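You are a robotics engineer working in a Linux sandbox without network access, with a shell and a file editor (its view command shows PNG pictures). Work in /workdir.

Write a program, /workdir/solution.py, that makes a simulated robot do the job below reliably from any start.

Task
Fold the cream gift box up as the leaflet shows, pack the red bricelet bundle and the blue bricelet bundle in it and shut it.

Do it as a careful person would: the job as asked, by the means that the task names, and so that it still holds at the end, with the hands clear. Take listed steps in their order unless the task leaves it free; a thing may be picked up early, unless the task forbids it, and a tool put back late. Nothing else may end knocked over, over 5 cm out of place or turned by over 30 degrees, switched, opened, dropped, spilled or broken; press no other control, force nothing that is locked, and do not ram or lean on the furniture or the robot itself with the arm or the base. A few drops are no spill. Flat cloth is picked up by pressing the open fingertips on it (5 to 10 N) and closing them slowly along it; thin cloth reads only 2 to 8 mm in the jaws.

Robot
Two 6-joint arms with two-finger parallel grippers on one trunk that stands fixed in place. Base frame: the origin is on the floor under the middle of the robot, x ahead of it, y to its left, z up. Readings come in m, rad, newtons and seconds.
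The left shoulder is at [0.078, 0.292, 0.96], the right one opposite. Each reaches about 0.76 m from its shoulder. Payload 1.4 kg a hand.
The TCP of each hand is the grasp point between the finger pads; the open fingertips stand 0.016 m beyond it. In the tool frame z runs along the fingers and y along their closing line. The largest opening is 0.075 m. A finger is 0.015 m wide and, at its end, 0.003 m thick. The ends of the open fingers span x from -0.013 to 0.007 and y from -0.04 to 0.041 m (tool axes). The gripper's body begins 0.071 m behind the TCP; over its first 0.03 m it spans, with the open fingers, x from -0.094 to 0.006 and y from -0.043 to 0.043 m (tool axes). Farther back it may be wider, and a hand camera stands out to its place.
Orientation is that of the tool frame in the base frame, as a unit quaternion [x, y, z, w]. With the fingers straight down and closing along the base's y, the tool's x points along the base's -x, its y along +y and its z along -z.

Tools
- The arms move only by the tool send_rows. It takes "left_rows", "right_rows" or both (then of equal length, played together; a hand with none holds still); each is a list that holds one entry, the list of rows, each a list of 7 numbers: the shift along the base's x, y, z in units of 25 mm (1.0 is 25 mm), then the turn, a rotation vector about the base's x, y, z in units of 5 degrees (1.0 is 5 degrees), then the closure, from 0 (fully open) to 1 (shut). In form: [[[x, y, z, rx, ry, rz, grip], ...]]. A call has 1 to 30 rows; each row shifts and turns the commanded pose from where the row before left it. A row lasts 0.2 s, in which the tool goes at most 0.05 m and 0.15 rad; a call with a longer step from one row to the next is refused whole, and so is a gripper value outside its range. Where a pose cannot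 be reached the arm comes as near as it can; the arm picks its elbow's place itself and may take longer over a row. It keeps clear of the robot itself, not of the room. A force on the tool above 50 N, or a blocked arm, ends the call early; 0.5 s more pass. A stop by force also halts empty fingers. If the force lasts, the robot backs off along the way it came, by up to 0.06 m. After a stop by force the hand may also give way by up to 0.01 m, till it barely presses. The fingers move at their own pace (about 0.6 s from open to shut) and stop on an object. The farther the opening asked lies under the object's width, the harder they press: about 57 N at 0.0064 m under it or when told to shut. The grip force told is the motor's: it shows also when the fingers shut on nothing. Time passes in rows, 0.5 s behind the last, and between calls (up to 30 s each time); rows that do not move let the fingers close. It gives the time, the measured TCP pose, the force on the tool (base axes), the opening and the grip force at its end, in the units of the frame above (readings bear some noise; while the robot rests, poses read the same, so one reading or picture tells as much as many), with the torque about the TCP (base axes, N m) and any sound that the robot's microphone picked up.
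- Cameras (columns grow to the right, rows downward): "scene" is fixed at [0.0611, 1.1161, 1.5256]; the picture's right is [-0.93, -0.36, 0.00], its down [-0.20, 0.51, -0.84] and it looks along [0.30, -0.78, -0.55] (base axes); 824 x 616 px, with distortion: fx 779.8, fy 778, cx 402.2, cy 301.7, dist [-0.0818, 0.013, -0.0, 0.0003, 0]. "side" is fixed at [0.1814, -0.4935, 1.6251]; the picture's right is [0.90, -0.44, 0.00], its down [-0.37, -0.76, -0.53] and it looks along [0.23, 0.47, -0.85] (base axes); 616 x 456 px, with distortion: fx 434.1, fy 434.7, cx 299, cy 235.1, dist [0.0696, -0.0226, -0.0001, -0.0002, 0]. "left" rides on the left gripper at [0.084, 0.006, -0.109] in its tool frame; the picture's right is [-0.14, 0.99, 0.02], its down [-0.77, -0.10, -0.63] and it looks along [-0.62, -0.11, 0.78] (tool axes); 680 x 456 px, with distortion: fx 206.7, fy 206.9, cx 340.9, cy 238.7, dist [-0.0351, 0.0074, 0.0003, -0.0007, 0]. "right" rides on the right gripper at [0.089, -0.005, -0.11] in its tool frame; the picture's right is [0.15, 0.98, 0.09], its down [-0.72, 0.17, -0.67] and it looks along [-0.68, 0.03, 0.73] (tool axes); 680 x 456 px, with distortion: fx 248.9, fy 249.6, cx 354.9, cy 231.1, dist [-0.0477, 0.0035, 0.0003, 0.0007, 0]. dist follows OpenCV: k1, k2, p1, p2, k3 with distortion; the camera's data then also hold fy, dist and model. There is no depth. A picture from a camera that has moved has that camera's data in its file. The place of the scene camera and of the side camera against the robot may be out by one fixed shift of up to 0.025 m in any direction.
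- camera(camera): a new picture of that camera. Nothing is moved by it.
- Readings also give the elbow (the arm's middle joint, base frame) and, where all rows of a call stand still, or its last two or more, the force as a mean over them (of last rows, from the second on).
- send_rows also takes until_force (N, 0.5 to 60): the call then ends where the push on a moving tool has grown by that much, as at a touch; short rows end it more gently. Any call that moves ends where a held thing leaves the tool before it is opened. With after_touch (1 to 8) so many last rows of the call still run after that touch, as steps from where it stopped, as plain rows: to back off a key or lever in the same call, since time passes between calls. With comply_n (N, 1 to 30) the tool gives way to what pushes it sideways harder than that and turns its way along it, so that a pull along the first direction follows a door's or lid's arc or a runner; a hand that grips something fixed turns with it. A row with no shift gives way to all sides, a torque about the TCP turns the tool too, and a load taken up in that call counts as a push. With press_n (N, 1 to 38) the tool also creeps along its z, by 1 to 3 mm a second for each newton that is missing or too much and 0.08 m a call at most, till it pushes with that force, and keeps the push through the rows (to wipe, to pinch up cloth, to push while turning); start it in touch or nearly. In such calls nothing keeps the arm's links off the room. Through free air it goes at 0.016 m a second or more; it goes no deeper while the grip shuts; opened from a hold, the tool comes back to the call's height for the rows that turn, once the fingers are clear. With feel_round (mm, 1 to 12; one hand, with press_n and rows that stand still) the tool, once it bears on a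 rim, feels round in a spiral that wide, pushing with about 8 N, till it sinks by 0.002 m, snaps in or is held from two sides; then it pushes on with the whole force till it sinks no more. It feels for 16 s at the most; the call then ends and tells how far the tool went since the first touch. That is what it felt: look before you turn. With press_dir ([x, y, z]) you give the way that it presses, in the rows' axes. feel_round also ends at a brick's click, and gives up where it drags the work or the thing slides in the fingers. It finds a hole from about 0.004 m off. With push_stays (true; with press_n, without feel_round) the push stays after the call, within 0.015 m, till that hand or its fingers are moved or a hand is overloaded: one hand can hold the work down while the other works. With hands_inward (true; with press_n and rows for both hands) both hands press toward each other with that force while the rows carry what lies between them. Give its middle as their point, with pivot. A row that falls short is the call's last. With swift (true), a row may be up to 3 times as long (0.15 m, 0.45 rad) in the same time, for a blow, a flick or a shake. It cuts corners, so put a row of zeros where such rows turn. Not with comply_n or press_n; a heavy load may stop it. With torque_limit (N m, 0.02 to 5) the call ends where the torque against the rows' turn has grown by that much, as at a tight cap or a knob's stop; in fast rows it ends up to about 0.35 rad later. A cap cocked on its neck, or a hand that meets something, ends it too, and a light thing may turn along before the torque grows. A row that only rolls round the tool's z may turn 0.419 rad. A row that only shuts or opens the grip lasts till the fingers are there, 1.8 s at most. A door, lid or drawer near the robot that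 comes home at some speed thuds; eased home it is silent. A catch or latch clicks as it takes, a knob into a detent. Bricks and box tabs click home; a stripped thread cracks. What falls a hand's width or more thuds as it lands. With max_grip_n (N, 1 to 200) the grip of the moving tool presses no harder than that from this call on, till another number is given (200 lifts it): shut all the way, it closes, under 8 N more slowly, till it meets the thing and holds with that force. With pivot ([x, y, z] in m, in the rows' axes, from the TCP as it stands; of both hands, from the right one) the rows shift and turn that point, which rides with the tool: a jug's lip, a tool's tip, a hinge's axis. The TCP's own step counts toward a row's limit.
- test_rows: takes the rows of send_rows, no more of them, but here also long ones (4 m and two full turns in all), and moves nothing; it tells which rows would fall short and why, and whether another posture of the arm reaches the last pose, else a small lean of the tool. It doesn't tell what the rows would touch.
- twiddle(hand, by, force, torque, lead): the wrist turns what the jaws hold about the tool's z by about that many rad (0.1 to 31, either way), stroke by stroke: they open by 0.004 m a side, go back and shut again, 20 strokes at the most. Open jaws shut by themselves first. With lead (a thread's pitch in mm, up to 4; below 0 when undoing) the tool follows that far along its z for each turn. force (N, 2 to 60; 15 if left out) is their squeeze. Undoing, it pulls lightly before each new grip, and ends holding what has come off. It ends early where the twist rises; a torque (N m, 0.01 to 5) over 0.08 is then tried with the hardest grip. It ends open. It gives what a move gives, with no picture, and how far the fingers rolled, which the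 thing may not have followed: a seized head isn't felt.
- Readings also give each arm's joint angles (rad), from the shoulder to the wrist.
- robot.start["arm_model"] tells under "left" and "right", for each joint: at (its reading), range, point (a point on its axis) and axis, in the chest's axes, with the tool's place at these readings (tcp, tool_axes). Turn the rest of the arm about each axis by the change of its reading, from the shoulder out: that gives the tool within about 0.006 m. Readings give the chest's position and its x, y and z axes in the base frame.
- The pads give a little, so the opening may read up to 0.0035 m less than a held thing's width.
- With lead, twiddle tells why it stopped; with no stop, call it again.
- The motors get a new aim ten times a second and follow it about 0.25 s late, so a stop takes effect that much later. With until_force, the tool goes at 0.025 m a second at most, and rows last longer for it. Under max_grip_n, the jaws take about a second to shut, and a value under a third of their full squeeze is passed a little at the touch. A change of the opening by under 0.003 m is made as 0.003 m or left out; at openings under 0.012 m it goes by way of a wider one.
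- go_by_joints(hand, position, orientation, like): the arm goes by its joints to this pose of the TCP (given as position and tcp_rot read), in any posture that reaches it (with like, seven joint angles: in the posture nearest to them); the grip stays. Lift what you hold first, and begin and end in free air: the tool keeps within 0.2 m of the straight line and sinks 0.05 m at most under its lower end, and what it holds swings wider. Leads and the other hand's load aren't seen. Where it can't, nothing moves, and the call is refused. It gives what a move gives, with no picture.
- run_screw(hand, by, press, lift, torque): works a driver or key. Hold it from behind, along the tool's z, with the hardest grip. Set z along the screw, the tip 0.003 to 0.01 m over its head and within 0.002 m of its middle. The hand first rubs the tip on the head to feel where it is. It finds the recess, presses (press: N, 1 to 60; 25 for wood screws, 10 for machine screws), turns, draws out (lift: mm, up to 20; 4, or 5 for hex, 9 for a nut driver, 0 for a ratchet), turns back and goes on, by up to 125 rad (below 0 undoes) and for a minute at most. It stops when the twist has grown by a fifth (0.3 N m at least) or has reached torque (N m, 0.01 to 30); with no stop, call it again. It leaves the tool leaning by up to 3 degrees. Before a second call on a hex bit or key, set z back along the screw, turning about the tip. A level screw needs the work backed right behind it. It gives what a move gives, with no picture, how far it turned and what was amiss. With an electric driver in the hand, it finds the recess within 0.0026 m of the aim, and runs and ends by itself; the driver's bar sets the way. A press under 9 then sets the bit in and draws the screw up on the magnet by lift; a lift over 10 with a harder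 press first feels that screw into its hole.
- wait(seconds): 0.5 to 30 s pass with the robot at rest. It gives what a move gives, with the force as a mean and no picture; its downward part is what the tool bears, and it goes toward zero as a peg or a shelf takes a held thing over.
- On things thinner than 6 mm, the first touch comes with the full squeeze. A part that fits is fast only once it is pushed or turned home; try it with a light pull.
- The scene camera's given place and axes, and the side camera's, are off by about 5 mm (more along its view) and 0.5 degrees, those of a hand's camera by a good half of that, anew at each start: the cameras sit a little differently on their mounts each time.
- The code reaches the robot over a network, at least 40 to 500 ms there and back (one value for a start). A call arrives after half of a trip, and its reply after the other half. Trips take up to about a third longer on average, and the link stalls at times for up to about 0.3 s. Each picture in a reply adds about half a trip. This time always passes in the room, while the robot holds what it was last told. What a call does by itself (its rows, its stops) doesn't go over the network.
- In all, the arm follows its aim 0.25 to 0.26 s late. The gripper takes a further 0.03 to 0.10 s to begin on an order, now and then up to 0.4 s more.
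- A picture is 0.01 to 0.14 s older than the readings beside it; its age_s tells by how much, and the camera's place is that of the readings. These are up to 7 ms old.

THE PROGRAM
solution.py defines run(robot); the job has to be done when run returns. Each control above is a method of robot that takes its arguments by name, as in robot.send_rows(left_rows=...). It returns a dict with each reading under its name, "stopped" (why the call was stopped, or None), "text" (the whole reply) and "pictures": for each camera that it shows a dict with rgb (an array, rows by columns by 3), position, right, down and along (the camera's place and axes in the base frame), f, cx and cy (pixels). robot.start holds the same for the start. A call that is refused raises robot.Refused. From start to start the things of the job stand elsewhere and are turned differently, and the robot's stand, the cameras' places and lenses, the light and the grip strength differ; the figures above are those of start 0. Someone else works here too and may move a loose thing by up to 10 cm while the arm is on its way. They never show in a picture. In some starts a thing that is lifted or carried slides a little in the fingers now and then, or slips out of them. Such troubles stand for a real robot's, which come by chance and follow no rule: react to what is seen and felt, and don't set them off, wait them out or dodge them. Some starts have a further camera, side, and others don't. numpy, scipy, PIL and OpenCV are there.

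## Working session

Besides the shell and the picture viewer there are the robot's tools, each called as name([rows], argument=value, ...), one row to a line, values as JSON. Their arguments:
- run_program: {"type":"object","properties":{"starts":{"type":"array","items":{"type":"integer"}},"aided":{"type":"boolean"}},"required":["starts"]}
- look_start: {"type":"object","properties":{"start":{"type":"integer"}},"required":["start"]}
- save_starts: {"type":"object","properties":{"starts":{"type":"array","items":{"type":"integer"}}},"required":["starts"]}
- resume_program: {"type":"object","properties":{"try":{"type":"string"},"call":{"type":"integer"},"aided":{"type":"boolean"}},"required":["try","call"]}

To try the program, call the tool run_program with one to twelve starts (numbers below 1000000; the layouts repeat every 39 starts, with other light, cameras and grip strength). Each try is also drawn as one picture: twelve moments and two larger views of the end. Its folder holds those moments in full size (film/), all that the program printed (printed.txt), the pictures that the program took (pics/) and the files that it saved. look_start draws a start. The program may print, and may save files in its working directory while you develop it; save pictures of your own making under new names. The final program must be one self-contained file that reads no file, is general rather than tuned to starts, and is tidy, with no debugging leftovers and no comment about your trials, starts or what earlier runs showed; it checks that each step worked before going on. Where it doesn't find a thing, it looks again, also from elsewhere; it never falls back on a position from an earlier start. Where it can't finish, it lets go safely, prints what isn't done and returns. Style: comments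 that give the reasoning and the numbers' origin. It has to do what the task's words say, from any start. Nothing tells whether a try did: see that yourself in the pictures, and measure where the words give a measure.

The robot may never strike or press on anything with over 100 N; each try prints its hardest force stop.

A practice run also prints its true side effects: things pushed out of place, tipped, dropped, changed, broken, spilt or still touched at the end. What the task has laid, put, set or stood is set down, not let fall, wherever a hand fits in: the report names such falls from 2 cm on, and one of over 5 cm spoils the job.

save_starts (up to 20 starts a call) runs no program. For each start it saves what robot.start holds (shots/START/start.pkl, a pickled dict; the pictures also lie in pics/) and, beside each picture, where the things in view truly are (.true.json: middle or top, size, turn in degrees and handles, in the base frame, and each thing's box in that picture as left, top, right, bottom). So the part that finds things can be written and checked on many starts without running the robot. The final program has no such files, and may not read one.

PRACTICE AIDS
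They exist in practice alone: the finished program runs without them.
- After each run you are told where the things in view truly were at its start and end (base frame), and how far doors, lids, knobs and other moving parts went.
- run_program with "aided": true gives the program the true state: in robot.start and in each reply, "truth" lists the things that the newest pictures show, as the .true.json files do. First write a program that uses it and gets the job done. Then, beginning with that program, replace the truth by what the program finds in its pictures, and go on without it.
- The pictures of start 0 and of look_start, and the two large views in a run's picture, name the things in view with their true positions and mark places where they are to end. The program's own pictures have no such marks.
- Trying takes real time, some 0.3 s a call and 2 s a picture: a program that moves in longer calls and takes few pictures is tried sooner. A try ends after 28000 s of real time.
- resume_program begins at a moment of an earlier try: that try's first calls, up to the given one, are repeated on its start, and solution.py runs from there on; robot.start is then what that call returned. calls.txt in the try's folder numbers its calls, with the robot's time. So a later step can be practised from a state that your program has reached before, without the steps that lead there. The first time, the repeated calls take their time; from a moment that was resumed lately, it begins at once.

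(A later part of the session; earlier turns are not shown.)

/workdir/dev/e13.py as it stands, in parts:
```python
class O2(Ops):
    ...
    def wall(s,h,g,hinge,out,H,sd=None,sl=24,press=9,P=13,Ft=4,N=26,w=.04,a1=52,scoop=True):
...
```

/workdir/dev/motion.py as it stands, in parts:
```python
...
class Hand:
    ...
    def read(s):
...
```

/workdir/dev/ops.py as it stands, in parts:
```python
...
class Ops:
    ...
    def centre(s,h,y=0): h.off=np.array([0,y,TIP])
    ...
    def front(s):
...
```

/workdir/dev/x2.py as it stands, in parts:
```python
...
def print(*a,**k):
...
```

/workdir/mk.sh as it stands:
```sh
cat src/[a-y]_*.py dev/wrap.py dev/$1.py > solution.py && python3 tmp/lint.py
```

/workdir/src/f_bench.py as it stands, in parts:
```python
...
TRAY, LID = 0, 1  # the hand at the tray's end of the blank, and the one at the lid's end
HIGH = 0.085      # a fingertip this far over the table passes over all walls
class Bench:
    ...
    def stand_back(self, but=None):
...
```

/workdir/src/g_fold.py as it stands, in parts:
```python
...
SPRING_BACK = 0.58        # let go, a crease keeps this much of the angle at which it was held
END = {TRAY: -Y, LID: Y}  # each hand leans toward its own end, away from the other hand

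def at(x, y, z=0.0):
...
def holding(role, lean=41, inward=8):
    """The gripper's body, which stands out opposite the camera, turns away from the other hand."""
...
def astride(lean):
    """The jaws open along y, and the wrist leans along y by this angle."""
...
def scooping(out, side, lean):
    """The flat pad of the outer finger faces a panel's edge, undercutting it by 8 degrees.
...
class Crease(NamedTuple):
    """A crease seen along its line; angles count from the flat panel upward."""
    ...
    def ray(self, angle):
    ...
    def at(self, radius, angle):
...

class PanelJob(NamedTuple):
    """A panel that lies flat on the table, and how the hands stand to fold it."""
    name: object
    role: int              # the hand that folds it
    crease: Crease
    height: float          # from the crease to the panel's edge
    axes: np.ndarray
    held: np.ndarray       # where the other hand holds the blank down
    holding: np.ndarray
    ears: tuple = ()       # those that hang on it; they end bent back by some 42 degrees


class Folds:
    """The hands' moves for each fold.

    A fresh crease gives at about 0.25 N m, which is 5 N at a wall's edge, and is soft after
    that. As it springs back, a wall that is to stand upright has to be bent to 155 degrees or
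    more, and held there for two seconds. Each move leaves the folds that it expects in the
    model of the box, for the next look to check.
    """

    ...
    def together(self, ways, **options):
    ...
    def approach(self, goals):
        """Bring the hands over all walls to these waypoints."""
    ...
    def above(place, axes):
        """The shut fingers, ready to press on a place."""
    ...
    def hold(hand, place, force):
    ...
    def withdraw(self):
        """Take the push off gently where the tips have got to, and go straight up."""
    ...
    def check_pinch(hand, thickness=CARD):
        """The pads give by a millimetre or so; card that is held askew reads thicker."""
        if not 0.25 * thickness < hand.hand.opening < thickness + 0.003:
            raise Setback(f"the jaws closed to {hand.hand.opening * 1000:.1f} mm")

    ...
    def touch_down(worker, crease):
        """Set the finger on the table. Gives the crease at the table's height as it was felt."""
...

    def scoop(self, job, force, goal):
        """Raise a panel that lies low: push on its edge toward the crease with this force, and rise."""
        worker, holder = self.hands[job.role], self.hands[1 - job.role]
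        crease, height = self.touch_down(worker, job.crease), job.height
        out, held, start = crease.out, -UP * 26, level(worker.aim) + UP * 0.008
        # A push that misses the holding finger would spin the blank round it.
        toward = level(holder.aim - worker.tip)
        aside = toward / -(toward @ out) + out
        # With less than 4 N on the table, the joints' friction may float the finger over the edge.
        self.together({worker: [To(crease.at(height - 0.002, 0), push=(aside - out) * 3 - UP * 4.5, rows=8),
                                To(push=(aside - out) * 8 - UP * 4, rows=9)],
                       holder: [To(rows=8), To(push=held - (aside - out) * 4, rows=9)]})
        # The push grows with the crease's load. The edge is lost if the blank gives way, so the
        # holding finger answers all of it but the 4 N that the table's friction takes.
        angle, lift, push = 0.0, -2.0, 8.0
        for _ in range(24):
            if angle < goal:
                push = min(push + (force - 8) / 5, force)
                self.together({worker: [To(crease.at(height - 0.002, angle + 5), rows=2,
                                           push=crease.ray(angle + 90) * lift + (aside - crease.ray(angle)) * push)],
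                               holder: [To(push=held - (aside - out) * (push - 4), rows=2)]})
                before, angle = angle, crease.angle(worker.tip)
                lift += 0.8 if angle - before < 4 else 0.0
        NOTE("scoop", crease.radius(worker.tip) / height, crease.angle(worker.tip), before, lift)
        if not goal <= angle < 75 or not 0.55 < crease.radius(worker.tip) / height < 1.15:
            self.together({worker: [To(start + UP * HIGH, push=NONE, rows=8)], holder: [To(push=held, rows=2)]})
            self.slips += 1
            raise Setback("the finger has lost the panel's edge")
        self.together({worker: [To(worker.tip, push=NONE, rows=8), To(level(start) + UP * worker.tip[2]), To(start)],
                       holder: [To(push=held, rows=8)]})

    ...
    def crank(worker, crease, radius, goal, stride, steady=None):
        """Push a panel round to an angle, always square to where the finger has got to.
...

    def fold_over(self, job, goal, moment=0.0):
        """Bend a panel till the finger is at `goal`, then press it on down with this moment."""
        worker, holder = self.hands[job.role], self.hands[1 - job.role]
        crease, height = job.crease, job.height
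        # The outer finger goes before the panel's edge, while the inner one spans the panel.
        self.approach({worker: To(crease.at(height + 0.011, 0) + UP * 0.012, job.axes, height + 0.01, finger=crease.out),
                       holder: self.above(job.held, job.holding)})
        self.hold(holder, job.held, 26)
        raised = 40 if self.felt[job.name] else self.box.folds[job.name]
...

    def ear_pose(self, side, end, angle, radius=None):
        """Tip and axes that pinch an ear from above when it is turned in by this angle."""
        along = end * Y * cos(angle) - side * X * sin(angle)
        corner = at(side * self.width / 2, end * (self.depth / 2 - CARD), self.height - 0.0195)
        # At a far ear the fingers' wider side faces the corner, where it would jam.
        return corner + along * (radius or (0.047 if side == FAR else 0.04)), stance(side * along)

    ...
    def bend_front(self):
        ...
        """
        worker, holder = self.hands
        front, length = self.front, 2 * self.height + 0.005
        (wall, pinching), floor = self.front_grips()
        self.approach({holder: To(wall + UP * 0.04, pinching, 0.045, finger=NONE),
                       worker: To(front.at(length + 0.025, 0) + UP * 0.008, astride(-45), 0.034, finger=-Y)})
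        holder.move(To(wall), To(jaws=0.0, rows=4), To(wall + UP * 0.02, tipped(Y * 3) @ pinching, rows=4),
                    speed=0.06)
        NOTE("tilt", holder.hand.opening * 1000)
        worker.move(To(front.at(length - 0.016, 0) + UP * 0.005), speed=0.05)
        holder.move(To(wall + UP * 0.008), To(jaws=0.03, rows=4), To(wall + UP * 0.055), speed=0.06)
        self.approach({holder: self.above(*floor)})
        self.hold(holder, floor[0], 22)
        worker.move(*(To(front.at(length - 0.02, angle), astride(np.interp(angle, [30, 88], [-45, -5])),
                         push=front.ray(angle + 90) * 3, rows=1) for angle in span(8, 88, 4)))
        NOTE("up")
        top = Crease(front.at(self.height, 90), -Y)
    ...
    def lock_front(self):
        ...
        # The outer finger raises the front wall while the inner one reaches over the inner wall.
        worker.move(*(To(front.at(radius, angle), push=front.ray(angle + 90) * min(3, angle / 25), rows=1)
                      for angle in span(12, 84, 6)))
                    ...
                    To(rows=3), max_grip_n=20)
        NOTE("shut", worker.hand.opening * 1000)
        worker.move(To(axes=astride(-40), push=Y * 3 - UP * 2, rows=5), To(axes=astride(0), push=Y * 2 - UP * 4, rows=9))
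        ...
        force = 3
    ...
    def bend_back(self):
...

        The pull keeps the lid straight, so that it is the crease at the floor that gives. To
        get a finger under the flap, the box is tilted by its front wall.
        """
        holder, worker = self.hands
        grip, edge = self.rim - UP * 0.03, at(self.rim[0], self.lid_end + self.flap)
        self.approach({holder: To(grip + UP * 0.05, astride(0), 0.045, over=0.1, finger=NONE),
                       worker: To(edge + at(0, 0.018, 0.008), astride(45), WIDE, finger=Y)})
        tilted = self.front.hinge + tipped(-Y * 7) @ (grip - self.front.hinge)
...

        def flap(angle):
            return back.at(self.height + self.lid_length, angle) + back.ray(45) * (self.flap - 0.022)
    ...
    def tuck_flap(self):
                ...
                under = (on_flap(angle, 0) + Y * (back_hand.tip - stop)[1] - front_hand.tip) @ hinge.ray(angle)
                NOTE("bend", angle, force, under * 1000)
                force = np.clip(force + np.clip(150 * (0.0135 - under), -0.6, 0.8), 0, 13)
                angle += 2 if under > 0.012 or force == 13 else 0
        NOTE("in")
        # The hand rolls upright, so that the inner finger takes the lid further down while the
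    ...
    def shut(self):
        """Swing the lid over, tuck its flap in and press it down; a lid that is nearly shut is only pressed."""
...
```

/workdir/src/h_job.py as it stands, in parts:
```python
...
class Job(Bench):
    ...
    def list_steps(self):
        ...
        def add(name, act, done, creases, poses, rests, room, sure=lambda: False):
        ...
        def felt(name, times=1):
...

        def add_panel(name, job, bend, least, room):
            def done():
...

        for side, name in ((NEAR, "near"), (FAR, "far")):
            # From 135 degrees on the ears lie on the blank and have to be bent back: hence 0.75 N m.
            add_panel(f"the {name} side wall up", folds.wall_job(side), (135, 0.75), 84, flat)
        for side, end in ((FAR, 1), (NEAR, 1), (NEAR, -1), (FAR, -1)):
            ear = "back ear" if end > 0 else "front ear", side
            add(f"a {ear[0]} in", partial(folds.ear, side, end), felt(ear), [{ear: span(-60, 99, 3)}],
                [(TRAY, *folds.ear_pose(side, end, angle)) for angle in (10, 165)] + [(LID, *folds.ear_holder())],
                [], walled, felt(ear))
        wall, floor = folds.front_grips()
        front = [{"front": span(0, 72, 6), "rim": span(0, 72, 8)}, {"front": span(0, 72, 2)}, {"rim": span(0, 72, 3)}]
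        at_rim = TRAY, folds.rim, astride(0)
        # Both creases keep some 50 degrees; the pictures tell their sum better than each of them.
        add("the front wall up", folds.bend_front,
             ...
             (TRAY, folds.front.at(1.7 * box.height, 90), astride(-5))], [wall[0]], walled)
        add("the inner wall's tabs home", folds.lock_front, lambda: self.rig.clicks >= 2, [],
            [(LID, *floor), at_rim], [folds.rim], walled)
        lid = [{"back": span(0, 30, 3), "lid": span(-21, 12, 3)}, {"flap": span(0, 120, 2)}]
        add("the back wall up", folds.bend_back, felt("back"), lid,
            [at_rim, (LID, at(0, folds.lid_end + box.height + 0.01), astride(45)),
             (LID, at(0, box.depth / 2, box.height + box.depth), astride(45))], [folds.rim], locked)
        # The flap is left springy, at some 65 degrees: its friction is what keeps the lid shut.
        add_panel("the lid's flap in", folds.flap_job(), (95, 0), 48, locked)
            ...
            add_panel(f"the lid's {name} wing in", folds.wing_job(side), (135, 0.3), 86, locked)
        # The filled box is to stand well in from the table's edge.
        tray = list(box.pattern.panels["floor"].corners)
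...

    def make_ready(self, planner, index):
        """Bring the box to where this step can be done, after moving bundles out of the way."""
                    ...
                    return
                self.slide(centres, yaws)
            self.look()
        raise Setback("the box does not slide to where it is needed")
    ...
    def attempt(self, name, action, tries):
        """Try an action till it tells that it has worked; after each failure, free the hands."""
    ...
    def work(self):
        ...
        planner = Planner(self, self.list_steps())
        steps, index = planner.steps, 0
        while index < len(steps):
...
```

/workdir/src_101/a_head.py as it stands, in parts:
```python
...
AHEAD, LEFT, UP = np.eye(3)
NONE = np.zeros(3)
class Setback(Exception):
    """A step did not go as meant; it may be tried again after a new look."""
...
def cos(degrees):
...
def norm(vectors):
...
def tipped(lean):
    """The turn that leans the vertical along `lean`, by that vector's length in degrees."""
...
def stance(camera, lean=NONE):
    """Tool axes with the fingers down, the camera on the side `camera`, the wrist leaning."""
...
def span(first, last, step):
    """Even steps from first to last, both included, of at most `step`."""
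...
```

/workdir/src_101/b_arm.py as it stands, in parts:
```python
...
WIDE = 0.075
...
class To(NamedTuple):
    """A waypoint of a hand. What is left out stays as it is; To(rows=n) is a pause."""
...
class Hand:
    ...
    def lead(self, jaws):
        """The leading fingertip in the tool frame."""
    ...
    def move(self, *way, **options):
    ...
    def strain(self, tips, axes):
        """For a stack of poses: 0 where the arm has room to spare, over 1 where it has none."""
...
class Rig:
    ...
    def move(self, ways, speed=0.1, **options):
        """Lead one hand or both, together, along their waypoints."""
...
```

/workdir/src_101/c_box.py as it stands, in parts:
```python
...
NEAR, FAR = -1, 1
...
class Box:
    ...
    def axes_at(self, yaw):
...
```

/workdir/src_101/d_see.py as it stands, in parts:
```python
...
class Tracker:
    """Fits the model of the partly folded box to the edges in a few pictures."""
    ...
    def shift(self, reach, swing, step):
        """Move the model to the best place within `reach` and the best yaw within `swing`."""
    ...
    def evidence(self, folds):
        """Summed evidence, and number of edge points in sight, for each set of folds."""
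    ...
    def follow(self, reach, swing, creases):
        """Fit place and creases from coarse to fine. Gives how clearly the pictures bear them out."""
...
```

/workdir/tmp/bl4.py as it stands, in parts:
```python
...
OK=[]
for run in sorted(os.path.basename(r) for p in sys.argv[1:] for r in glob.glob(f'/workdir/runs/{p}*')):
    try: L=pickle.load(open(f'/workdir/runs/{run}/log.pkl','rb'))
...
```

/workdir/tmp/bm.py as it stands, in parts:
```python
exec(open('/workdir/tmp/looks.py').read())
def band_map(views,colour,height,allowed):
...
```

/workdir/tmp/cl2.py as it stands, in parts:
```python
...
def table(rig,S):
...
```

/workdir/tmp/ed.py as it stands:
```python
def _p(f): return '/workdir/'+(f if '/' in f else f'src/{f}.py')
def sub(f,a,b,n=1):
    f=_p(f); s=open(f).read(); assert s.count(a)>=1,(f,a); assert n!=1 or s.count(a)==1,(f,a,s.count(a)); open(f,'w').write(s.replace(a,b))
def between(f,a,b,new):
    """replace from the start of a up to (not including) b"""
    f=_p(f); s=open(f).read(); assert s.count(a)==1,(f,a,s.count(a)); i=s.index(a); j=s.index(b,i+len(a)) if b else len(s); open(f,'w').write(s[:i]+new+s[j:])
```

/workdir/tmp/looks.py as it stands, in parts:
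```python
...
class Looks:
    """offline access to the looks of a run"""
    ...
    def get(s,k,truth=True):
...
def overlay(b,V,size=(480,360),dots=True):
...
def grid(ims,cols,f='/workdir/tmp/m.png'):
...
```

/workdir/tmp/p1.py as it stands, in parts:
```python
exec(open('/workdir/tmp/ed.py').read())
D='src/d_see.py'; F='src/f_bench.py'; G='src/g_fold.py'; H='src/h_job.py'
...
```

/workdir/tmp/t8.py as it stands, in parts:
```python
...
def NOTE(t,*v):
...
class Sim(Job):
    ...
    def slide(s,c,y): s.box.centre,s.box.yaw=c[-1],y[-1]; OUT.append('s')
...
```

```bash
cd /workdir && python3 tmp/lv2.py 102_start23 285 301 | cut -c1-170;  sed -n '/== 5/,/== 7/p' runs/102_start23/trace.txt | cut -c1-130; ls runs/102_start23/pics | grep png | sed -n '60,80p' | tr '\n' ' '; sed -n '/== 2/,/== 3/p' runs/092_start24/trace.txt | cut -c1-130;  grep fBE= runs/092_start24/trace.txt runs/101_start6/trace.txt runs/094_start5/trace.txt| cut -c6-130
```

```text
#286 t627 box 0,0,0 |r -4,-90,140 w0 F5,0,1 |l -13,191,13 w0 F0,-1,3 | lbe=93 ls=90 rbe=92 rs=91 lfe=93 rfe=92 
#287 t629 box 0,0,0 |r -18,10,14 w0 F0,0,3 |l -12,191,13 w0 F0,-1,2 |  
#288 t635 box 6,133,-2 |r -20,56,1 w0 F-2,-10,12 |l -6,254,-1 w0 F3,-3,2 |  
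#289 t636 box 5,137,-2 |r -21,60,1 w0 F5,-13,13 |l -5,255,-1 w0 F3,-2,2 |  
#290 t637 box 3,141,-2 |r -21,64,1 w0 F7,-11,14 |l -4,253,-1 w0 F2,-1,5 |  
#291 t638 box 3,142,-2 |r -52,101,2 w0 F1,-3,7 |l -4,251,-1 w0 F3,2,6 | lbe=52 
#292 t640 box 2,143,-3 |r -50,99,87 w0 F-2,-2,-2 |l -2,250,85 w0 F-1,-1,-4 | lbe=66 ls=84 
#293 t642 box 2,143,-3 |r -29,-33,140 w0 F-8,-3,-2 |l -2,250,85 w0 F0,1,-3 |  
#294 t645 box 2,143,-3 |r -29,-33,140 w0 F-5,0,0 |l 12,253,139 w0 F-3,1,-1 |  
#295 t646 box 2,143,-3 |r -29,-33,140 w0 F-3,0,-1 |l 12,253,139 w0 F-3,2,0 |  
#299 t662 box 2,143,-3 |r -116,-367,209 -113,-293,209 w75 F-3,3,-2 |l 12,253,139 w0 F-3,1,0 |  
#300 t667 box 2,143,-3 |r -116,-368,209 -113,-293,209 w75 F-4,2,-2 |l -51,593,169 -101,649,169 w75 F-4,-5,-2 |  
== 5 a front ear in #271
#277 twist  | fFE=162 | d3,0,1 | 67,-36,27 -3,214,-7
#285 look q0.31 409,-229,5 | lid=0 fFE=92 | d3,0,1
== 6 the front wall up #285
#301 moved 0,0 | nW=84 nBE=66 | d2,0,0 | -112,-330,209 -75,621,169
#301 look q0.31 397,-86,2 |  | d2,0,0
#304 tilt 2.1 | nW=88 | d1,-1,-1 t3 | -10,-205,8 -78,12,44
#309 up  | front=88 rim=7 inner=6 | d1,-1,0 | -6,-78,79 -3,38,-7
#318 over  | front=86 rim=88 inner=11 | d1,-1,-1 | -7,-48,43 -3,38,-7
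#326 look q0.36 398,-87,2 front~46 rim~60 | front=49 rim=48 inner=1 | d1,1,-0
== 7 the inner wall's tabs home #326
296_right.png 297_scene.png 310_left.png 311_right.png 312_scene.png 325_left.png 326_right.png 327_scene.png 338_left.png 339_right.png 340_scene.png 343_left.png 367_left.png 368_right.png 369_scene.png 401_left.png 402_right.png 403_scene.png 419_left.png 420_right.png 421_scene.png == 2 a back ear in #258
#264 twist  | fW=90 fBE=152 | d4,1,1 | 61,58,25 -4,220,-5
#273 look q0.40 421,-220,5 | fBE=86 | d1,1,0
== 3 a back ear in #273
092_start24/trace.txt:#249 pressed 166 0.677 | fW=160 fFE=-77 fBE=-77 | d2,-2,0 | 42,-14,6 -40,29,-15
092_start24/trace.txt:#258 look q0.38 418,-220,4 fW~90 nW~90 fFE~-40 fBE~-40 | fW=93 fFE=-41 fBE=-41 | d1,2,0
092_start24/trace.txt:#264 twist  | fW=90 fBE=152 | d4,1,1 | 61,58,25 -4,220,-5
092_start24/trace.txt:#273 look q0.40 421,-220,5 | fBE=86 | d1,1,0
092_start24/trace.txt:#396 arc  | rim=82 inner=98 back=82 flap=-47 fBE=89 | d2,4,1 t4 | -9,-86,16 -6,97,239
092_start24/trace.txt:#397 arc  | back=5 lid=-0 flap=41 fBE=86 | d3,4,-0 t1 | -9,-88,16 -8,326,28
101_start6/trace.txt:#231 pressed 166 0.701 | fW=160 fFE=-77 fBE=-77 | d2,-2,-1 | 45,-15,7 -50,26,-10
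101_start6/trace.txt:#240 look q0.32 396,283,-3 fW~92 nW~94 fFE~-45 fBE~-40 | fW=93 fFE=-41 fBE=-41 | d2,0,-1
101_start6/trace.txt:#246 twist  | back=-6 lid=5 fW=90 fBE=155 | d3,0,-1 t1 | 65,46,28 -5,223,-7
101_start6/trace.txt:#255 look q0.34 397,283,-3 | back=-1 lid=1 fBE=88 | d2,0,-1
101_start6/trace.txt:#665 end  | front=90 rim=80 inner=99 back=88 lid=94 flap=86 nW=90 nFE=90 nBE=90 nG=99 fW=90 fFE=90 fBE=8
094_start5/trace.txt:#325 pressed 164 0.72 | fW=160 fFE=-76 fBE=-76 | d1,2,0 | 44,-15,9 -51,32,-8
094_start5/trace.txt:#330 fix step 13.3 | fW=93 fFE=-41 fBE=-41 | d0,3,0 | -3,-94,136 5,202,152
094_start5/trace.txt:#341 twist  | back=-6 lid=4 fW=90 fBE=155 | d6,-1,1 t1 | 70,41,33 -2,227,-1
094_start5/trace.txt:#350 look q0.32 406,-269,-1 | back=-1 lid=1 fBE=89 | d1,4,0
094_start5/trace.txt:#745 end  | front=90 rim=81 inner=98 back=88 lid=94 flap=85 nW=91 nFE=90 nBE=90 nG=96 fW=90 fFE=90 fBE=9
```

```bash
cd /workdir && cat > tmp/w1.py <<'E'
exec(open('/workdir/tmp/looks.py').read())
L=Looks(sys.argv[1]); ims=[]
for k,r in enumerate(L.recs):
    if int(sys.argv[2])<=r['n']<=int(sys.argv[3]):
        b,V,r=L.get(k); T=Tracker(b,V); T.shift(.006,1.7,.002); print(r['n'],{k:v for k,v in r['tf'].items() if 'wing' in str(k) or k in('lid','back','flap')},{k:round(v) for k,v in r['folds'].items() if 'wing' in str(k) or k in('lid','back','flap')})
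        for side in(1,):
            for v in [V]+[[x] for x in V]:
                t,c=Tracker(b,v).evidence({('wing',side):span(0,110,10)}); s=t-.12*c; print(v[0].name if len(v)==1 else 'all',(s-s.min()).round(1))
        if not ims: ims=overlay(b,V,(520,390))
grid(ims,2)
E
grep -E "look" runs/102_start22/trace.txt | tail -12 | cut -c1-100; python3 tmp/w1.py 102_start22 676 690
```

```text
#507 look q0.47 412,-155,1 |  | d1,4,0
#543 look q0.40 394,-151,0 nG~0 |  | d0,4,1
#600 look q0.45 395,-149,1 nG~106 |  | d2,3,0
#622 look q0.32 382,-19,3 |  | d1,3,-1
#648 look q0.32 429,-22,1 fG~94 nG~86 |  | d2,3,-1
#664 look q0.30 381,-10,-1 |  | d1,-4,-1
#684 look q0.30 380,-18,-2 fG~98 nG~88 |  | d1,3,-0
#693 look q0.32 379,-16,-1 fG~82 nG~90 |  | d3,2,-1
#712 look q0.31 381,-15,-1 fG~0 nG~90 |  | d2,4,-1
#721 look q0.32 379,-13,-1 fG~0 nG~96 |  | d4,2,-1
#740 look q0.30 375,-19,-1 fG~0 nG~96 |  | d3,4,-1
#759 look q0.32 372,-20,-1 fG~0 nG~96 |  | d3,3,-2
684 {'back': 0.4, 'lid': -0.5, 'flap': 58.7, ('wing', -1): 73.6, ('wing', 1): 0.3} {'back': 6, 'lid': 3, 'flap': 57, ('wing', -1): 88, ('wing', 1): 98}
all [42.1 27.1 12.1  5.8  3.3  3.9 13.6 12.8  7.9  1.7  0.   1.4]
left [13.9  5.1  1.6  0.9  0.9  1.9  8.4  3.1  1.6  1.2  0.   1.7]
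right [16.3 13.5  8.2  5.   3.2  2.4  2.7  3.4  2.9  0.   0.   1. ]
scene [13.2  9.8  3.6  1.2  0.5  0.9  3.7  7.6  4.6  1.8  1.3  0. ]
```

```bash
cd /workdir && cat > tmp/w2.py <<'E'
exec(open('/workdir/tmp/looks.py').read())
import os
for run in sorted(os.path.basename(r) for p in sys.argv[1:] for r in glob.glob(f'/workdir/runs/{p}*')):
    L=Looks(run); out=[]
    for k,r in enumerate(L.recs):
        ks=[k for c in r['creases'] for k in c]
        if ks and ('wing' in str(ks[0]) or ks[0]=='flap'):
            b,V,r=L.get(k,False); q=Tracker(b,V).follow(.03,8,[{"back":span(0,15,3),"lid":span(-3,12,3)},*r['creases']])
            out.append(f"[{b.folds['back']+.7*b.folds['lid']:.0f}/{r['tf']['back']+.7*r['tf']['lid']:.0f}]"+','.join(f"{str(k)[-3:-1].strip()}:{b.folds[k]:.0f}/{r['tf'][k]:.0f}" for k in ks))
        if r['n']>0 and r['folds']['inner']>90 and r['folds']['back']<3 and not ks and not any('BE' in o for o in out):
            b,V,r=L.get(k,False); ks=[('back ear',-1),('back ear',1)]; Tracker(b,V).follow(.03,8,[{k:span(40,100,3)} for k in ks])
            out.append('BE '+','.join(f"{b.folds[k]:.0f}/{r['tf'][k]:.0f}" for k in ks))
    print(run,*out,flush=True)
E
(python3 tmp/w2.py 101 > tmp/o1.txt &  python3 tmp/w2.py 102; wait; cat tmp/o1.txt)
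```

```text
102_start16 BE 97/93,88/92 [8/9]la:58/63 [8/9]-1:106/100 [2/2]1:102/100,-1:100/100
102_start18 BE 88/93,88/92 [8/9]la:52/53 [8/8]-1:4/1 [8/9]-1:104/101 [2/2]1:4/2,-1:82/81 [3/3]1:104/100,-1:80/81 [0/1]-1:82/81
102_start21 BE 97/94,91/93 [9/9]la:52/52 [9/9]-1:104/100 [8/9]1:94/100,-1:104/100
102_start22 BE 94/93,88/91 [7/8]la:58/57 [8/8]la:42/57 [6/7]-1:0/2 [7/7]-1:104/100 [0/0]1:14/0,-1:84/74 [0/0]1:4/0,-1:78/74 [0/0]1:6/0,-1:76/74 [0/-0]1:4/0,-1:78/74 [0/-0]1:8/0,-1:80/74 [1/0]1:14/0,-1:82/74 [0/0]1:12/0,-1:82/74
102_start23 BE 67/66,88/91 [7/6]la:52/53 [7/6]la:56/53 [4/3]-1:106/100 [2/2]1:102/100,-1:106/100
102_start25 BE 94/92,88/92 [6/6]la:52/52 [6/7]-1:106/100 [1/1]1:96/100,-1:106/100
102_start26 BE 100/94,97/93 [6/6]la:56/54 [5/6]-1:100/100 [0/0]1:70/70,-1:108/100 [0/0]1:68/70,-1:104/100 [0/0]1:94/100,-1:106/100
102_start28 BE 88/92,88/93 [0/1]la:52/55 [0/1]la:54/55 [1/2]-1:44/41 [2/3]-1:42/41 [2/3]-1:42/41 [2/3]-1:104/100 [0/1]1:102/100,-1:98/100
101_start11 BE 94/94,94/93 [9/10]la:54/53 [9/10]-1:2/0 [8/9]-1:98/100 [2/2]1:100/100,-1:96/100
101_start12 BE 94/94,88/94 [8/9]la:54/58 [8/9]-1:106/100 [1/2]1:102/100,-1:106/100
101_start13 BE 94/94,88/94 [9/9]la:60/59 [9/9]-1:100/100 [2/3]1:100/101,-1:98/100
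101_start15 BE 97/93,91/93 [5/6]la:50/58 [5/5]-1:100/98 [0/0]1:98/98,-1:100/97
101_start20 BE 97/93,91/93 [8/9]la:48/54 [8/9]-1:102/100 [1/1]1:8/0,-1:106/100 [2/2]1:4/0,-1:104/100 [1/2]1:16/1,-1:72/68 [0/1]1:110/100,-1:70/68 [0/1]-1:104/101
101_start34 BE 94/94,91/93 [8/9]la:56/55 [1/2]-1:100/100 [2/3]1:102/100,-1:100/99
101_start6 BE 88/92,85/88 [7/8]la:46/52 [7/8]-1:100/100 [0/0]1:100/99,-1:100/100 [0/0]1:96/99,-1:100/100 [0/0]1:104/103,-1:100/100
101_start8 BE 100/93,88/93 [7/8]la:62/62 [7/8]-1:100/100 [1/2]1:98/100,-1:98/100
```

```bash
cd /workdir && for f in runs/10[12]*/trace.txt; do grep " bend " $f | awk -v f=$f '{u=$5; if(NR==1){a=u; mx=u} if(u>mx)mx=u; if($4>F)F=$4; if($4>=6&&m6=="")m6=u; A=$3} END{if(NR)print substr(f,6,11),NR,"first",a,"at6",m6,"max",mx,"F",F,"A",A}'; done; sed -n 95,183p src/c_box.py; grep -A12 "== 11" runs/102_start26/trace.txt | grep -E "pressed|look|moved" | cut -c1-120
```

```text
101_start11 18 first 1.85 at6  max 15.1 F 5.28 A 171
101_start12 17 first 1.05 at6  max 14.7 F 5.86 A 169
101_start13 15 first 4.86 at6  max 14.6 F 4.38 A 169
101_start15 16 first 2.31 at6  max 14.8 F 4.61 A 169
101_start20 18 first 1.02 at6  max 14.2 F 5.67 A 171
101_start34 19 first 0.202 at6 11.9 max 16.9 F 6.66 A 169
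101_start6/ 19 first -1.28 at6  max 15.8 F 5.94 A 171
101_start8/ 17 first 1.65 at6  max 14.9 F 5.03 A 169
102_start16 15 first 2.26 at6  max 15.5 F 5.16 A 167
102_start18 44 first -27.9 at6 -11.9 max 111 F 13 A 207
102_start21 19 first 0.117 at6 16 max 16 F 6.6 A 171
102_start23 71 first 22.4 at6  max 22.4 F 1 A 171
102_start25 16 first 1.79 at6  max 15.1 F 5.63 A 167
102_start26 19 first 0.65 at6 13.1 max 14.4 F 6.27 A 171
102_start28 20 first 0.604 at6 5.67 max 16 F 8.2 A 169
        self.pattern, self.centre = pattern, centre
        self.width, self.depth, self.height = pattern.size
        self.way = 1 if cos(yaw) > 0 else -1
        self.yaw = wrapped(yaw, 180)
        self.folds = dict.fromkeys(pattern.panels, 0.0)
        self.stations = {name: [weights @ panel.corners for weights in edge_stations(panel.corners, 0.008)]
                         for name, panel in pattern.panels.items()}

    def axes_at(self, yaw):
        return yawed(yaw) * [1, self.way, 1]

    @property
    def axes(self):
        return self.axes_at(self.yaw)

    @property
    def lid_angle(self):
        """0 while the lid lies open on the table, 180 when it is shut."""
        return self.folds["back"] + self.folds["lid"]

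    def to_base(self, points):
        return points @ self.axes.T + self.centre

    def from_base(self, points):
        return (points - self.centre) @ self.axes

    def frames(self, folds):
        """Turn and shift of each panel from the flat; any fold may be an array of angles."""
        frames = {None: (np.eye(3)[None], NONE[None, None])}
        for name, panel in self.pattern.panels.items():
            turn, shift = frames[panel.parent]
            own = tipped(np.outer(folds[name], panel.out)) @ turn
            frames[name] = own, shift + panel.hinge[None] @ (turn - own)
        del frames[None]
        return frames

    def edges(self, frames):
        """Points on all edges and creases, and their directions, in the box frame."""
        count = max(len(turn) for turn, _ in frames.values())
        stack = np.zeros((count, 1, 1))
        points = [stack + self.stations[name][0] @ turn + shift for name, (turn, shift) in frames.items()]
        directions = [stack + self.stations[name][1] @ turn for name, (turn, _) in frames.items()]
        return np.hstack(points), np.hstack(directions)

    def footprint(self):
        """Points on the table under the box's edges, in the box frame."""
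        return level(self.edges(self.frames(self.folds))[0][0, ::2])

    def in_sight(self, frames, points, eye):
        """Which of these points no panel hides from the eye."""
        seen = np.ones(points.shape[:-1], bool)
        for name, (turn, shift) in frames.items():
            corners = self.pattern.panels[name].corners
            flat, flat_eye = ((place - shift) @ turn.swapaxes(1, 2) - UP * CARD / 2
                              for place in (points, eye))
            behind = flat[..., 2] * np.sign(flat_eye[..., 2]) < -0.8 * CARD
            flat, ray = flat[behind], (flat_eye - flat)[behind]
            crossing = flat - ray * flat[:, 2:] / ray[:, 2:]
            inward = np.cross(UP, np.roll(corners, -1, axis=0) - corners)
            seen[behind] &= np.any(crossing @ inward.T < dot(corners, inward), axis=1)
        return seen


class BoxHand:
    """A hand, led in the frame of the box."""

    def __init__(self, hand, box):
        self.hand, self.box = hand, box

    @property
    def tip(self):
        return self.box.from_base(self.hand.tip)

    @property
    def aim(self):
        return self.box.from_base(self.hand.aim)

    def to_base(self, point):
        box = self.box
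        converters = dict(tip=box.to_base, axes=lambda axes: box.axes @ axes * [1, box.way, 1],
                          push=box.axes.dot, finger=box.axes.dot, twist=lambda twist: twist * box.way,
                          over=lambda height: height + box.centre[2])
        return point._replace(**{field: convert(getattr(point, field))
                                 for field, convert in converters.items() if getattr(point, field) is not None})

    def move(self, *way, **options):
        self.hand.move(*map(self.to_base, way), **options)


#506 moved 0,0 | back=0 | d2,2,-1 | -105,-419,170 -77,481,220
#506 look q0.34 397,-56,2 |  | d2,2,-1
#549 pressed 178 0.881 | fG=77 | d2,5,-1 t1 | -53,221,-13 -9,267,1
#562 moved 0,0 |  | d2,3,-0 | -100,-425,169 -85,480,219
#562 look q0.36 397,-54,1 fG~82 nG~110 |  | d2,3,-0
```

```bash
cd /workdir && sed -i 's/^OK=np.array(OK).*/OK=np.array(OK); print(OK[np.argsort(OK[:,1])[-12::2]]); print(np.histogram(OK[:,1],np.arange(.54,.8,.02))[0])/' tmp/bl4.py; python3 tmp/bl4.py 094 095 096 097 | cut -c1-200; grep -h scoop runs/09[567]*/trace.txt | cut -c1-110; grep -h -A1 -m1 "== [01] " runs/10[12]*/trace.txt >/dev/null; for f in runs/10[12]*/trace.txt; do sed -n '/== 0/,/== 2/p' $f | grep scoop | awk '{printf "%s ",$6}'; echo -n "| "; done
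```

```text
094_start14 549 2  l* [0.14 0.47 0.04 0.04 0.1  0.29 0.14 0.06] F[-16.   3.  -5.] r [0.18 0.57 0.05 0.18 0.09 0.27 0.22 0.06] F[10. -1. 23.]
094_start5 225 16  l* [0.25 0.67 0.   0.23 0.12 0.3  0.2  0.08] F[-2.  4.  2.]
094_start5 243 16  l* [0.25 0.66 0.   0.25 0.09 0.31 0.2  0.07] F[-1.  2.  1.]
094_start5 261 16  l* [0.25 0.68 0.01 0.25 0.09 0.32 0.2  0.06] F[-1.  2.  2.]
094_start6 246 16  r* [0.26 0.72 0.   0.25 0.09 0.37 0.18 0.08] F[1. 1. 2.]
094_start6 263 16  r* [0.26 0.74 0.01 0.26 0.09 0.38 0.18 0.07] F[-1. -1.  2.]
094_start6 280 16  r* [0.26 0.73 0.01 0.26 0.09 0.37 0.18 0.07] F[2. 0. 1.]
094_start6 297 17  r* [0.26 0.74 0.02 0.25 0.09 0.39 0.19 0.07] F[1. 1. 2.]
094_start6 314 16  r* [0.26 0.74 0.01 0.26 0.1  0.37 0.19 0.07] F[1. 1. 4.]
094_start6 331 16  r* [0.26 0.73 0.01 0.25 0.11 0.37 0.18 0.07] F[-1. -2.  2.]
096_start14 115 21  l* [0.1  0.33 0.06 0.07 0.12 0.25 0.12 0.08] F[-3.  2.  8.] r [0.17 0.49 0.03 0.19 0.06 0.2  0.25 0.05] F[-0.  1. 23.]
[[0.22 0.63 0.02 0.22 0.06 0.3  0.26 0.05]
 [0.21 0.63 0.   0.19 0.08 0.34 0.22 0.07]
 [0.23 0.63 0.   0.19 0.11 0.32 0.17 0.06]
 [0.22 0.64 0.   0.19 0.09 0.34 0.2  0.07]
 [0.18 0.64 0.03 0.05 0.12 0.4  0.17 0.09]
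 [0.23 0.66 0.01 0.22 0.07 0.36 0.2  0.05]]
[127 101  64   9   9   2   3   0   0   0   0   0]
#423 scoop 3.18 137 19.7 2.8 | front=90 rim=80 inner=99 back=7 flap=54 nW=90 nFE=90 nBE=93 fW=90 fFE=90 fBE=92
#442 scoop 3.68 136 20.2 3.6 |  | d-3,1,0 t6 | 22,229,-11 33,211,108
#461 scoop 3.55 140 25.2 4.4 | nG=2 | d-4,0,0 t5 | 25,230,-10 36,233,97
#480 scoop 0.865 32.3 26.9 3.6 | nG=27 | d0,1,0 t5 | 24,230,-11 -113,258,18
#495 scoop 0.848 29.1 25.9 1.2 | nG=33 | d0,1,0 t5 | 27,227,-14 -113,260,18
#507 scoop 0.798 31.5 24 -1.2 | nG=38 | d0,0,0 t6 | 31,226,-14 -111,259,16
#517 scoop 0.784 27.8 17.2 -2 | nG=34 | d0,1,0 t6 | 33,227,-13 -111,258,14
#528 scoop 0.845 28.5 24.2 -2 | nG=38 | d0,0,0 t6 | 30,227,-15 -113,257,16
5.2 2 5.2 3.6 | 6.8 4.4 6 2.8 | 6 2.8 7.6 3.6 | 5.2 1.2 4.4 2.8 | 4.4 1.2 6 4.4 | 6.8 4.4 6 3.6 | 4.4 2.8 7.6 3.6 | 2 -0.4 5.2 3.6 | 6.8 3.6 5.2 3.6 | 0.4 0.4 6 2.8 | 2 -2 4.4 3.6 | 2.8 2 6 -2 3.6 3.6 | 7.6 5.2 7.6 4.4 | 1.2 -0.4 5.2 1.2 | 7.6 5.2 7.6 6 | 6 2.8 4.4 2 | 
```

```bash
cd /workdir && cp -r src src_102 && python3 - <<'E'
exec(open('/workdir/tmp/ed.py').read())
between('g_fold','class PanelJob','class Folds','''class PanelJob(NamedTuple):
    """A panel, and how the hands stand to fold it."""
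    name: object
    role: int              # the hand that folds it
    crease: Crease
    height: float          # from the crease to the panel's edge
    start: np.ndarray      # where that hand's finger comes down beside the panel
    axes: np.ndarray
    held: np.ndarray       # where the other hand holds the blank down
    holding: np.ndarray


''')
between('g_fold','    def scoop(self','        out, held, start','''    def scoop(self, job, force, goal):
        """Raise a wall that lies low: push on its edge toward the crease with this force, and rise."""
        worker, holder = self.hands
        crease, height = self.touch_down(worker, job.crease), job.height
''')
sub('g_fold','''(push - 4), rows=2)]})''','''(push - 4), rows=2)]}, patience=0)''')
sub('g_fold','''if not goal <= angle < 75 or not 0.55 < crease.radius(worker.tip) / height < 1.15:''','''if not goal <= angle < 100 or crease.radius(worker.tip) > 1.15 * height:''')
between('g_fold','    def fold_over(self','    def ear_pose','''    def fold_over(self, job, crease, goal, moment=0.0):
        """Bend a raised panel till the finger is at `goal`, then press it on down with this moment."""
        worker, holder = self.hands[job.role], self.hands[1 - job.role]
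        radius = job.height - 0.014
        self.crank(worker, crease, radius, goal, 15 if moment else 8)
        lever = crease.radius(worker.tip)
        if moment:
            force = moment * (1 + 0.2 * self.felt[job.name]) / min(lever, radius)
            worker.move(To(crease.at(radius, 164), push=crease.ray(254) * min(force, 30)))
        worker.move(To(rows=12))
        NOTE("pressed", crease.angle(worker.tip), lever / job.height)
        # With the panel under it, the finger stays at least 10 degrees over the floor.
        if goal <= crease.angle(worker.tip) < min(goal + 45, 175) and lever < 1.2 * job.height:
            self.felt[job.name] += 1
            self.box.folds[job.name] = SPRING_BACK * crease.angle(worker.tip)
        self.together({worker: [To(worker.tip, push=NONE)]
                       + [To(crease.at(radius, angle)) for angle in span(goal - 10, 70, 25)]
                       + [To(crease.at(job.height + 0.015, 75))],
                       holder: [To(push=-UP * 14, rows=5)]}, speed=0.05)
        self.withdraw()

    def wall_job(self, side):
        """The hands stand one behind the other, so their wrists lean apart and away from each other."""
        crease = Crease(at(side * self.width / 2, -0.012), side * X)
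        return PanelJob(("wall", side), TRAY, crease, self.height, crease.at(self.height + 0.015, 0),
                        scooping(side * X, -Y, 24), at(-side * (self.width / 2 - 0.035), 0.02),
                        holding(LID, inward=8 if side == FAR else -4))

    def side_wall(self, job):
        worker, holder = self.hands
        crease, height = job.crease, job.height
        raised = min(self.box.folds[job.name], 40)
        # The outer finger goes before the wall's edge, while the inner one spans the wall.
        start = job.start - crease.out * height * (1 - cos(raised)) + UP * 0.012
        self.approach({worker: To(start, job.axes, height + (0.01 if raised < 12 else 0.02), finger=crease.out),
                       holder: self.above(job.held, job.holding)})
        self.hold(holder, job.held, 26)
        if raised < 12:
            # At first only the very tip meets the edge, and holds half of its push sideways: enough
            # to leave the edge 3 mm off the table. There it meets the flat pad, which cannot slip.
            # Pads that have slipped need a harder push; with the hardest, the blank itself may.
            self.scoop(job, (16, 19, 22)[self.slips % 3], 27)
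            self.scoop(job, 11, 42)
        worker.move(To(jaws=height + 0.02))
        crease = self.touch_down(worker, crease)
        # The edge now stands off the table and meets the pad 16 mm up; it rolls on the pad
        # till the fingertip lies against the wall.
        lower, first = 0.016 * crease.ray(82), max(raised, 20)
        self.together({worker: [To(crease.at(height, first) - lower + crease.out * 0.017, push=NONE, rows=3),
                                To(crease.at(height, first) - lower, push=-crease.out * 6, rows=6)]
                       + [To(crease.at(height, angle) - lower, rows=1,
                             jaws=np.interp(angle, [first, 70], [height + 0.02, 0.04]),
                             push=crease.ray(angle + 90) * 4 - crease.ray(angle) * 6 * cos(angle))
                          for angle in span(first + 2, 82, 5)],
                       holder: [To(rows=3), To(push=crease.out * 4 - UP * 26, rows=6)]})
        # From 135 degrees on the ears lie on the blank and have to be bent back, which they stay
        # by some 42 degrees: hence the large moment.
        self.fold_over(job, crease, 135, 0.75)
        self.box.folds.update({(ear, job.name[1]): -42 for ear in EARS})

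    def lid_job(self, name, crease, height, edge):
        """A panel on the lid, whose edge at this place faces the lid's hand."""
        return PanelJob(name, LID, crease, height, edge + Y * 0.015, astride(45),
                        at(0, self.lid_end - 0.075) - Y * crease.out * 0.025, holding(TRAY))

    def wing_job(self, side):
        crease = Crease(at(side * (self.width / 2 - 0.0044), self.lid_end - 0.038), side * X)
        return self.lid_job(("wing", side), crease, self.flap, crease.at(self.flap - 0.01, 0) + Y * 0.022)

    def flap_job(self):
        crease = Crease(at(self.rim[0], self.lid_end), Y)
        return self.lid_job("flap", crease, self.flap, crease.at(self.flap, 0))

    def reach_under(self, start, depth, jaws):
        """Tilt the box by its front wall, so that the lid's hand gets a finger under the lid's end."""
        holder, worker = self.hands
        grip, tilt = self.rim - UP * 0.03, np.interp(self.box.lid_angle, [0, 10], [7, 3])
        self.approach({holder: To(grip + UP * 0.05, astride(0), 0.045, over=0.1, finger=NONE),
                       worker: To(start + UP * 0.008, astride(45), jaws, finger=Y)})
        tilted = self.front.hinge + tipped(-Y * tilt) @ (grip - self.front.hinge)
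        holder.move(To(grip), To(jaws=0.0, rows=4), To(tilted, astride(-tilt), rows=4), speed=0.06)
        NOTE("tilt", holder.hand.opening * 1000)
        slid = Y * (holder.tip - tilted)[1]
        worker.move(To(start + slid + at(0, -depth, 0.006), push=-Y), speed=0.05)
        holder.move(To(grip + slid, astride(0), push=-UP * 10, rows=6))
        NOTE("under")
        self.box.centre = self.box.to_base(Y * (holder.tip - grip)[1])

    def lid_panel(self, job, *bend):
        """A wing or the flap is too short to be scooped: the lid is pressed down with a finger under it."""
        holder, worker = self.hands
        self.reach_under(job.start, 0.035, 0.05)
        holder.move(To(jaws=0.03, push=NONE, rows=5))
        self.approach({holder: To(job.held + UP * 0.035, job.holding, 0.0)})
        crease = self.touch_down(worker, job.crease)
        self.hold(holder, job.held, 22)
        NOTE("held")
        self.fold_over(job, crease, *bend)

''')
between('g_fold','''        The pull keeps the lid straight''','        def flap(angle)','''        The pull keeps the lid straight, so that it is the crease at the floor that gives.
        """
        holder, worker = self.hands
        back = self.back
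        self.reach_under(self.flap_job().start, 0.033, WIDE)

''')
sub('g_fold','''                NOTE("bend", angle, force, under * 1000)
''','''                NOTE("bend", angle, force, under * 1000)
                if not -0.015 < under < 0.035:
                    raise Setback("the lid's end is not at the finger")
''')
sub('g_fold','''END = {TRAY''','''EARS = ("front ear", "back ear")
END = {TRAY''')
between('h_job','        def add_panel','        for side, end in','''        def add_panel(name, job, act, least, creases, room):
            def done():
                # Card on card is hard to see, so a fold that was felt twice counts as it is.
                return folds.felt[job.name] >= (1 if box.folds[job.name] >= least else 2)

            add(name, act, done, creases, [(job.role, job.start, job.axes), (1 - job.role, job.held, job.holding)]
                + [at_rim] * (job.role == LID), [job.held, job.start], room, felt(job.name, 2))

        at_rim = TRAY, folds.rim, astride(0)
        # Each look takes in the panel before as well, as the hands may have knocked it back.
        creases = []
        for side, name in ((NEAR, "near"), (FAR, "far")):
            job = folds.wall_job(side)
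            creases = [{job.name: span(0, 110, 2)}, *creases[:1]] + [{(ear, side): span(-60, 30, 5)} for ear in EARS]
            add_panel(f"the {name} side wall up", job, partial(folds.side_wall, job), 84, creases, flat)
''')
sub('h_job','''        at_rim = TRAY, folds.rim, astride(0)
        # Both''','''        # Both''')
between('h_job','        add("the inner wall','        add("the back wall up"','''        add("the inner wall's tabs home", folds.lock_front, lambda: self.rig.clicks >= 2,
            [{("back ear", side): span(40, 100, 3)} for side in (NEAR, FAR)], [(LID, *floor), at_rim], [folds.rim],
            walled)
        lid = [{"back": span(0, 30, 3), "lid": span(-21, 21, 3)}, {"flap": span(0, 120, 2)}]
''')
between('h_job','        # The flap is left springy','        # The filled box','''        for side, name in ((NEAR, "near"), (FAR, "far")):
            job = folds.wing_job(side)
            lid = lid + [{job.name: span(0, 110, 2)}]
            add_panel(f"the lid's {name} wing in", job, partial(folds.lid_panel, job, 135, 0.3), 90, lid, locked)
        # The flap is left springy, at some 55 degrees: its friction is what keeps the lid shut.
        job = folds.flap_job()
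        add_panel("the lid's flap in", job, partial(folds.lid_panel, job, 95), 42, lid, locked)
''')
sub('h_job','''partial(folds.ear, side, end), felt(ear), [{ear''','''partial(folds.ear, side, end), stands(ear, 78), [{ear''')
between('h_job','        def add_panel','            add(name, act, done, creases, [(job','''        def stands(name, least):
            # Card on card is hard to see, so a fold that was felt twice counts as it is.
            return lambda: folds.felt[name] >= (1 if box.folds[name] >= least else 2)

        def add_panel(name, job, act, least, creases, room):
''')
between('h_job','            add(name, act, done, creases, [(job','        at_rim = ','''            poses = [(job.role, job.start, job.axes), (1 - job.role, job.held, job.holding)]
            add(name, act, stands(job.name, least), creases, poses + [at_rim] * (job.role == LID),
                [job.held, job.start], room, felt(job.name, 2))

''')
between('h_job','        steps, index = planner.steps, 0','\n\ndef run','''        # A step may undo an earlier one, so the list is gone through from its top each time.
        while True:
            undone = {index: step.name for index, step in enumerate(planner.steps) if not step.done()}
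            if not undone or not self.attempt(undone[min(undone)], partial(self.do_step, planner, min(undone)), 9):
                return list(undone.values())
''')
sub('h_job','''    def make_ready(''','''    def lead(self, centres, yaws, sides):
        """Pinch one of these side walls and lead the box through these poses."""
        box = self.box
        turns = box.axes_at(yaws)
        hand, track, axes = min(
            ((own.hand, centres + turns @ at(side * box.width / 2, 0, box.height - 0.015),
              turns @ stance(camera * Y, END[role] * lean) * [1, box.way, 1])
             for (role, own), side, camera, lean in product(enumerate(self.hands), sides, (1, -1), (0, 15))),
            key=lambda choice: choice[0].strain(*choice[1:]).max() + norm(choice[1] - choice[0].arm.shoulder).max())
        self.stand_back(but=hand)
        hand.move(To(track[0] + UP * 0.035, axes[0], 0.03, over=box.centre[2] + HIGH, finger=NONE), speed=0.18)
        hand.move(To(track[0]), To(jaws=0.0, rows=4), To(rows=1), speed=0.06)
        Folds.check_pinch(hand)
        hand.move(*map(To, track, axes), To(rows=1), speed=0.06)
        NOTE("led", (hand.tip - track[-1]) * 1000, hand.strain(track, axes).max())
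        box.centre, box.yaw = centres[-1], yaws[-1]
        hand.move(To(jaws=0.025, rows=4), To(rows=1), To(track[-1] + UP * 0.05))

    def make_ready(''')
sub('h_job','''                self.slide(centres, yaws)
''','''                upright = [side for side in (NEAR, FAR) if box.folds["wall", side] > 80]
                if upright:
                    self.lead(centres, yaws, upright)
                else:
                    self.slide(centres, yaws)
''')
sub('g_fold','hand.hand.opening < thickness','hand.opening < thickness')
sub('g_fold','{hand.hand.opening * 1000:.1f}','{hand.opening * 1000:.1f}')
sub('g_fold','worker.hand.opening','worker.opening',0)
sub('g_fold','holder.hand.opening','holder.opening',0)
sub('c_box','''    def to_base(self, point):
        box = self.box''','''    @property
    def opening(self):
        return self.hand.opening

    def to_base(self, point):
        box = self.box''')
E
sh mk.sh x2 | grep -v attr; cat tmp/t8.py; grep "==" runs/102_start18/trace.txt runs/102_start22/trace.txt | grep -E "== (6|8|9)"
```

```text
# offline logistics with perfect execution
exec(open('/workdir/tmp/off.py').read())
class TB: pass
OUT=[]
def NOTE(t,*v):
    if t=='aside': OUT.append(f'A{v[1]:.0f}')
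class Sim(Job):
    def look(s,*a): pass
    def slide(s,c,y): s.box.centre,s.box.yaw=c[-1],y[-1]; OUT.append('s')
    def carry(s,c,g):
        b=s.bundles[c]; h=s.nearer_hand(b.centre); st=s.gripping(h,b,g)[0]
        OUT.append(f'RAKE{st:.1f}' if st>1.2 else f'({st:.1f})' if st>.6 else ''); s.bundles[c]=g
    def look_at_bundle(s,c,p): return s.bundles[c]
for s in [int(a) for a in sys.argv[1:]] or range(39):
    st,T,_=load(s); o,yaw,size,inside,free,B=pickle.load(open(f'lay{s}.pkl','rb')); OUT.clear()
    j=Sim(Still(st)); j.box=Box(Pattern(*size),o,yaw); j.hands=[BoxHand(h,j.box) for h in j.rig.hands[::-j.box.way]]
    j.table=TB(); j.table.inside,j.table.free,j.table.height=inside,free,o[2]
    j.bundles={c:Bundle(np.array([*b['centre'][:2],o[2]]),yawed(b['yaw'])@AHEAD) for c,b in zip(COLOURS,B)}
    S=j.list_steps(); P=Planner(j,S); F=j.box.folds
    try:
      for i,x in enumerate(S):
        j.make_ready(P,i); OUT.append('.,;!'[min(3,int(P.cost(x,j.box.centre[None],np.array([j.box.yaw]))[0]*2))])
        if i<6: F[list(x.creases[0])[0]]=90
        if i==7: F.update(front=90,rim=80,inner=100)
        if i in(12,13): c=COLOURS[i-12]; j.pack(c)
    except Setback as e: OUT.append(str(e))
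    print(s,''.join(OUT),end=' | ')
runs/102_start18/trace.txt:== 6 the front wall up #308
runs/102_start18/trace.txt:== 8 the back wall up #379
runs/102_start18/trace.txt:== 9 the lid's flap in #399
runs/102_start22/trace.txt:== 6 the front wall up #362
runs/102_start22/trace.txt:== 8 the back wall up #415
runs/102_start22/trace.txt:== 9 the lid's flap in #435
```

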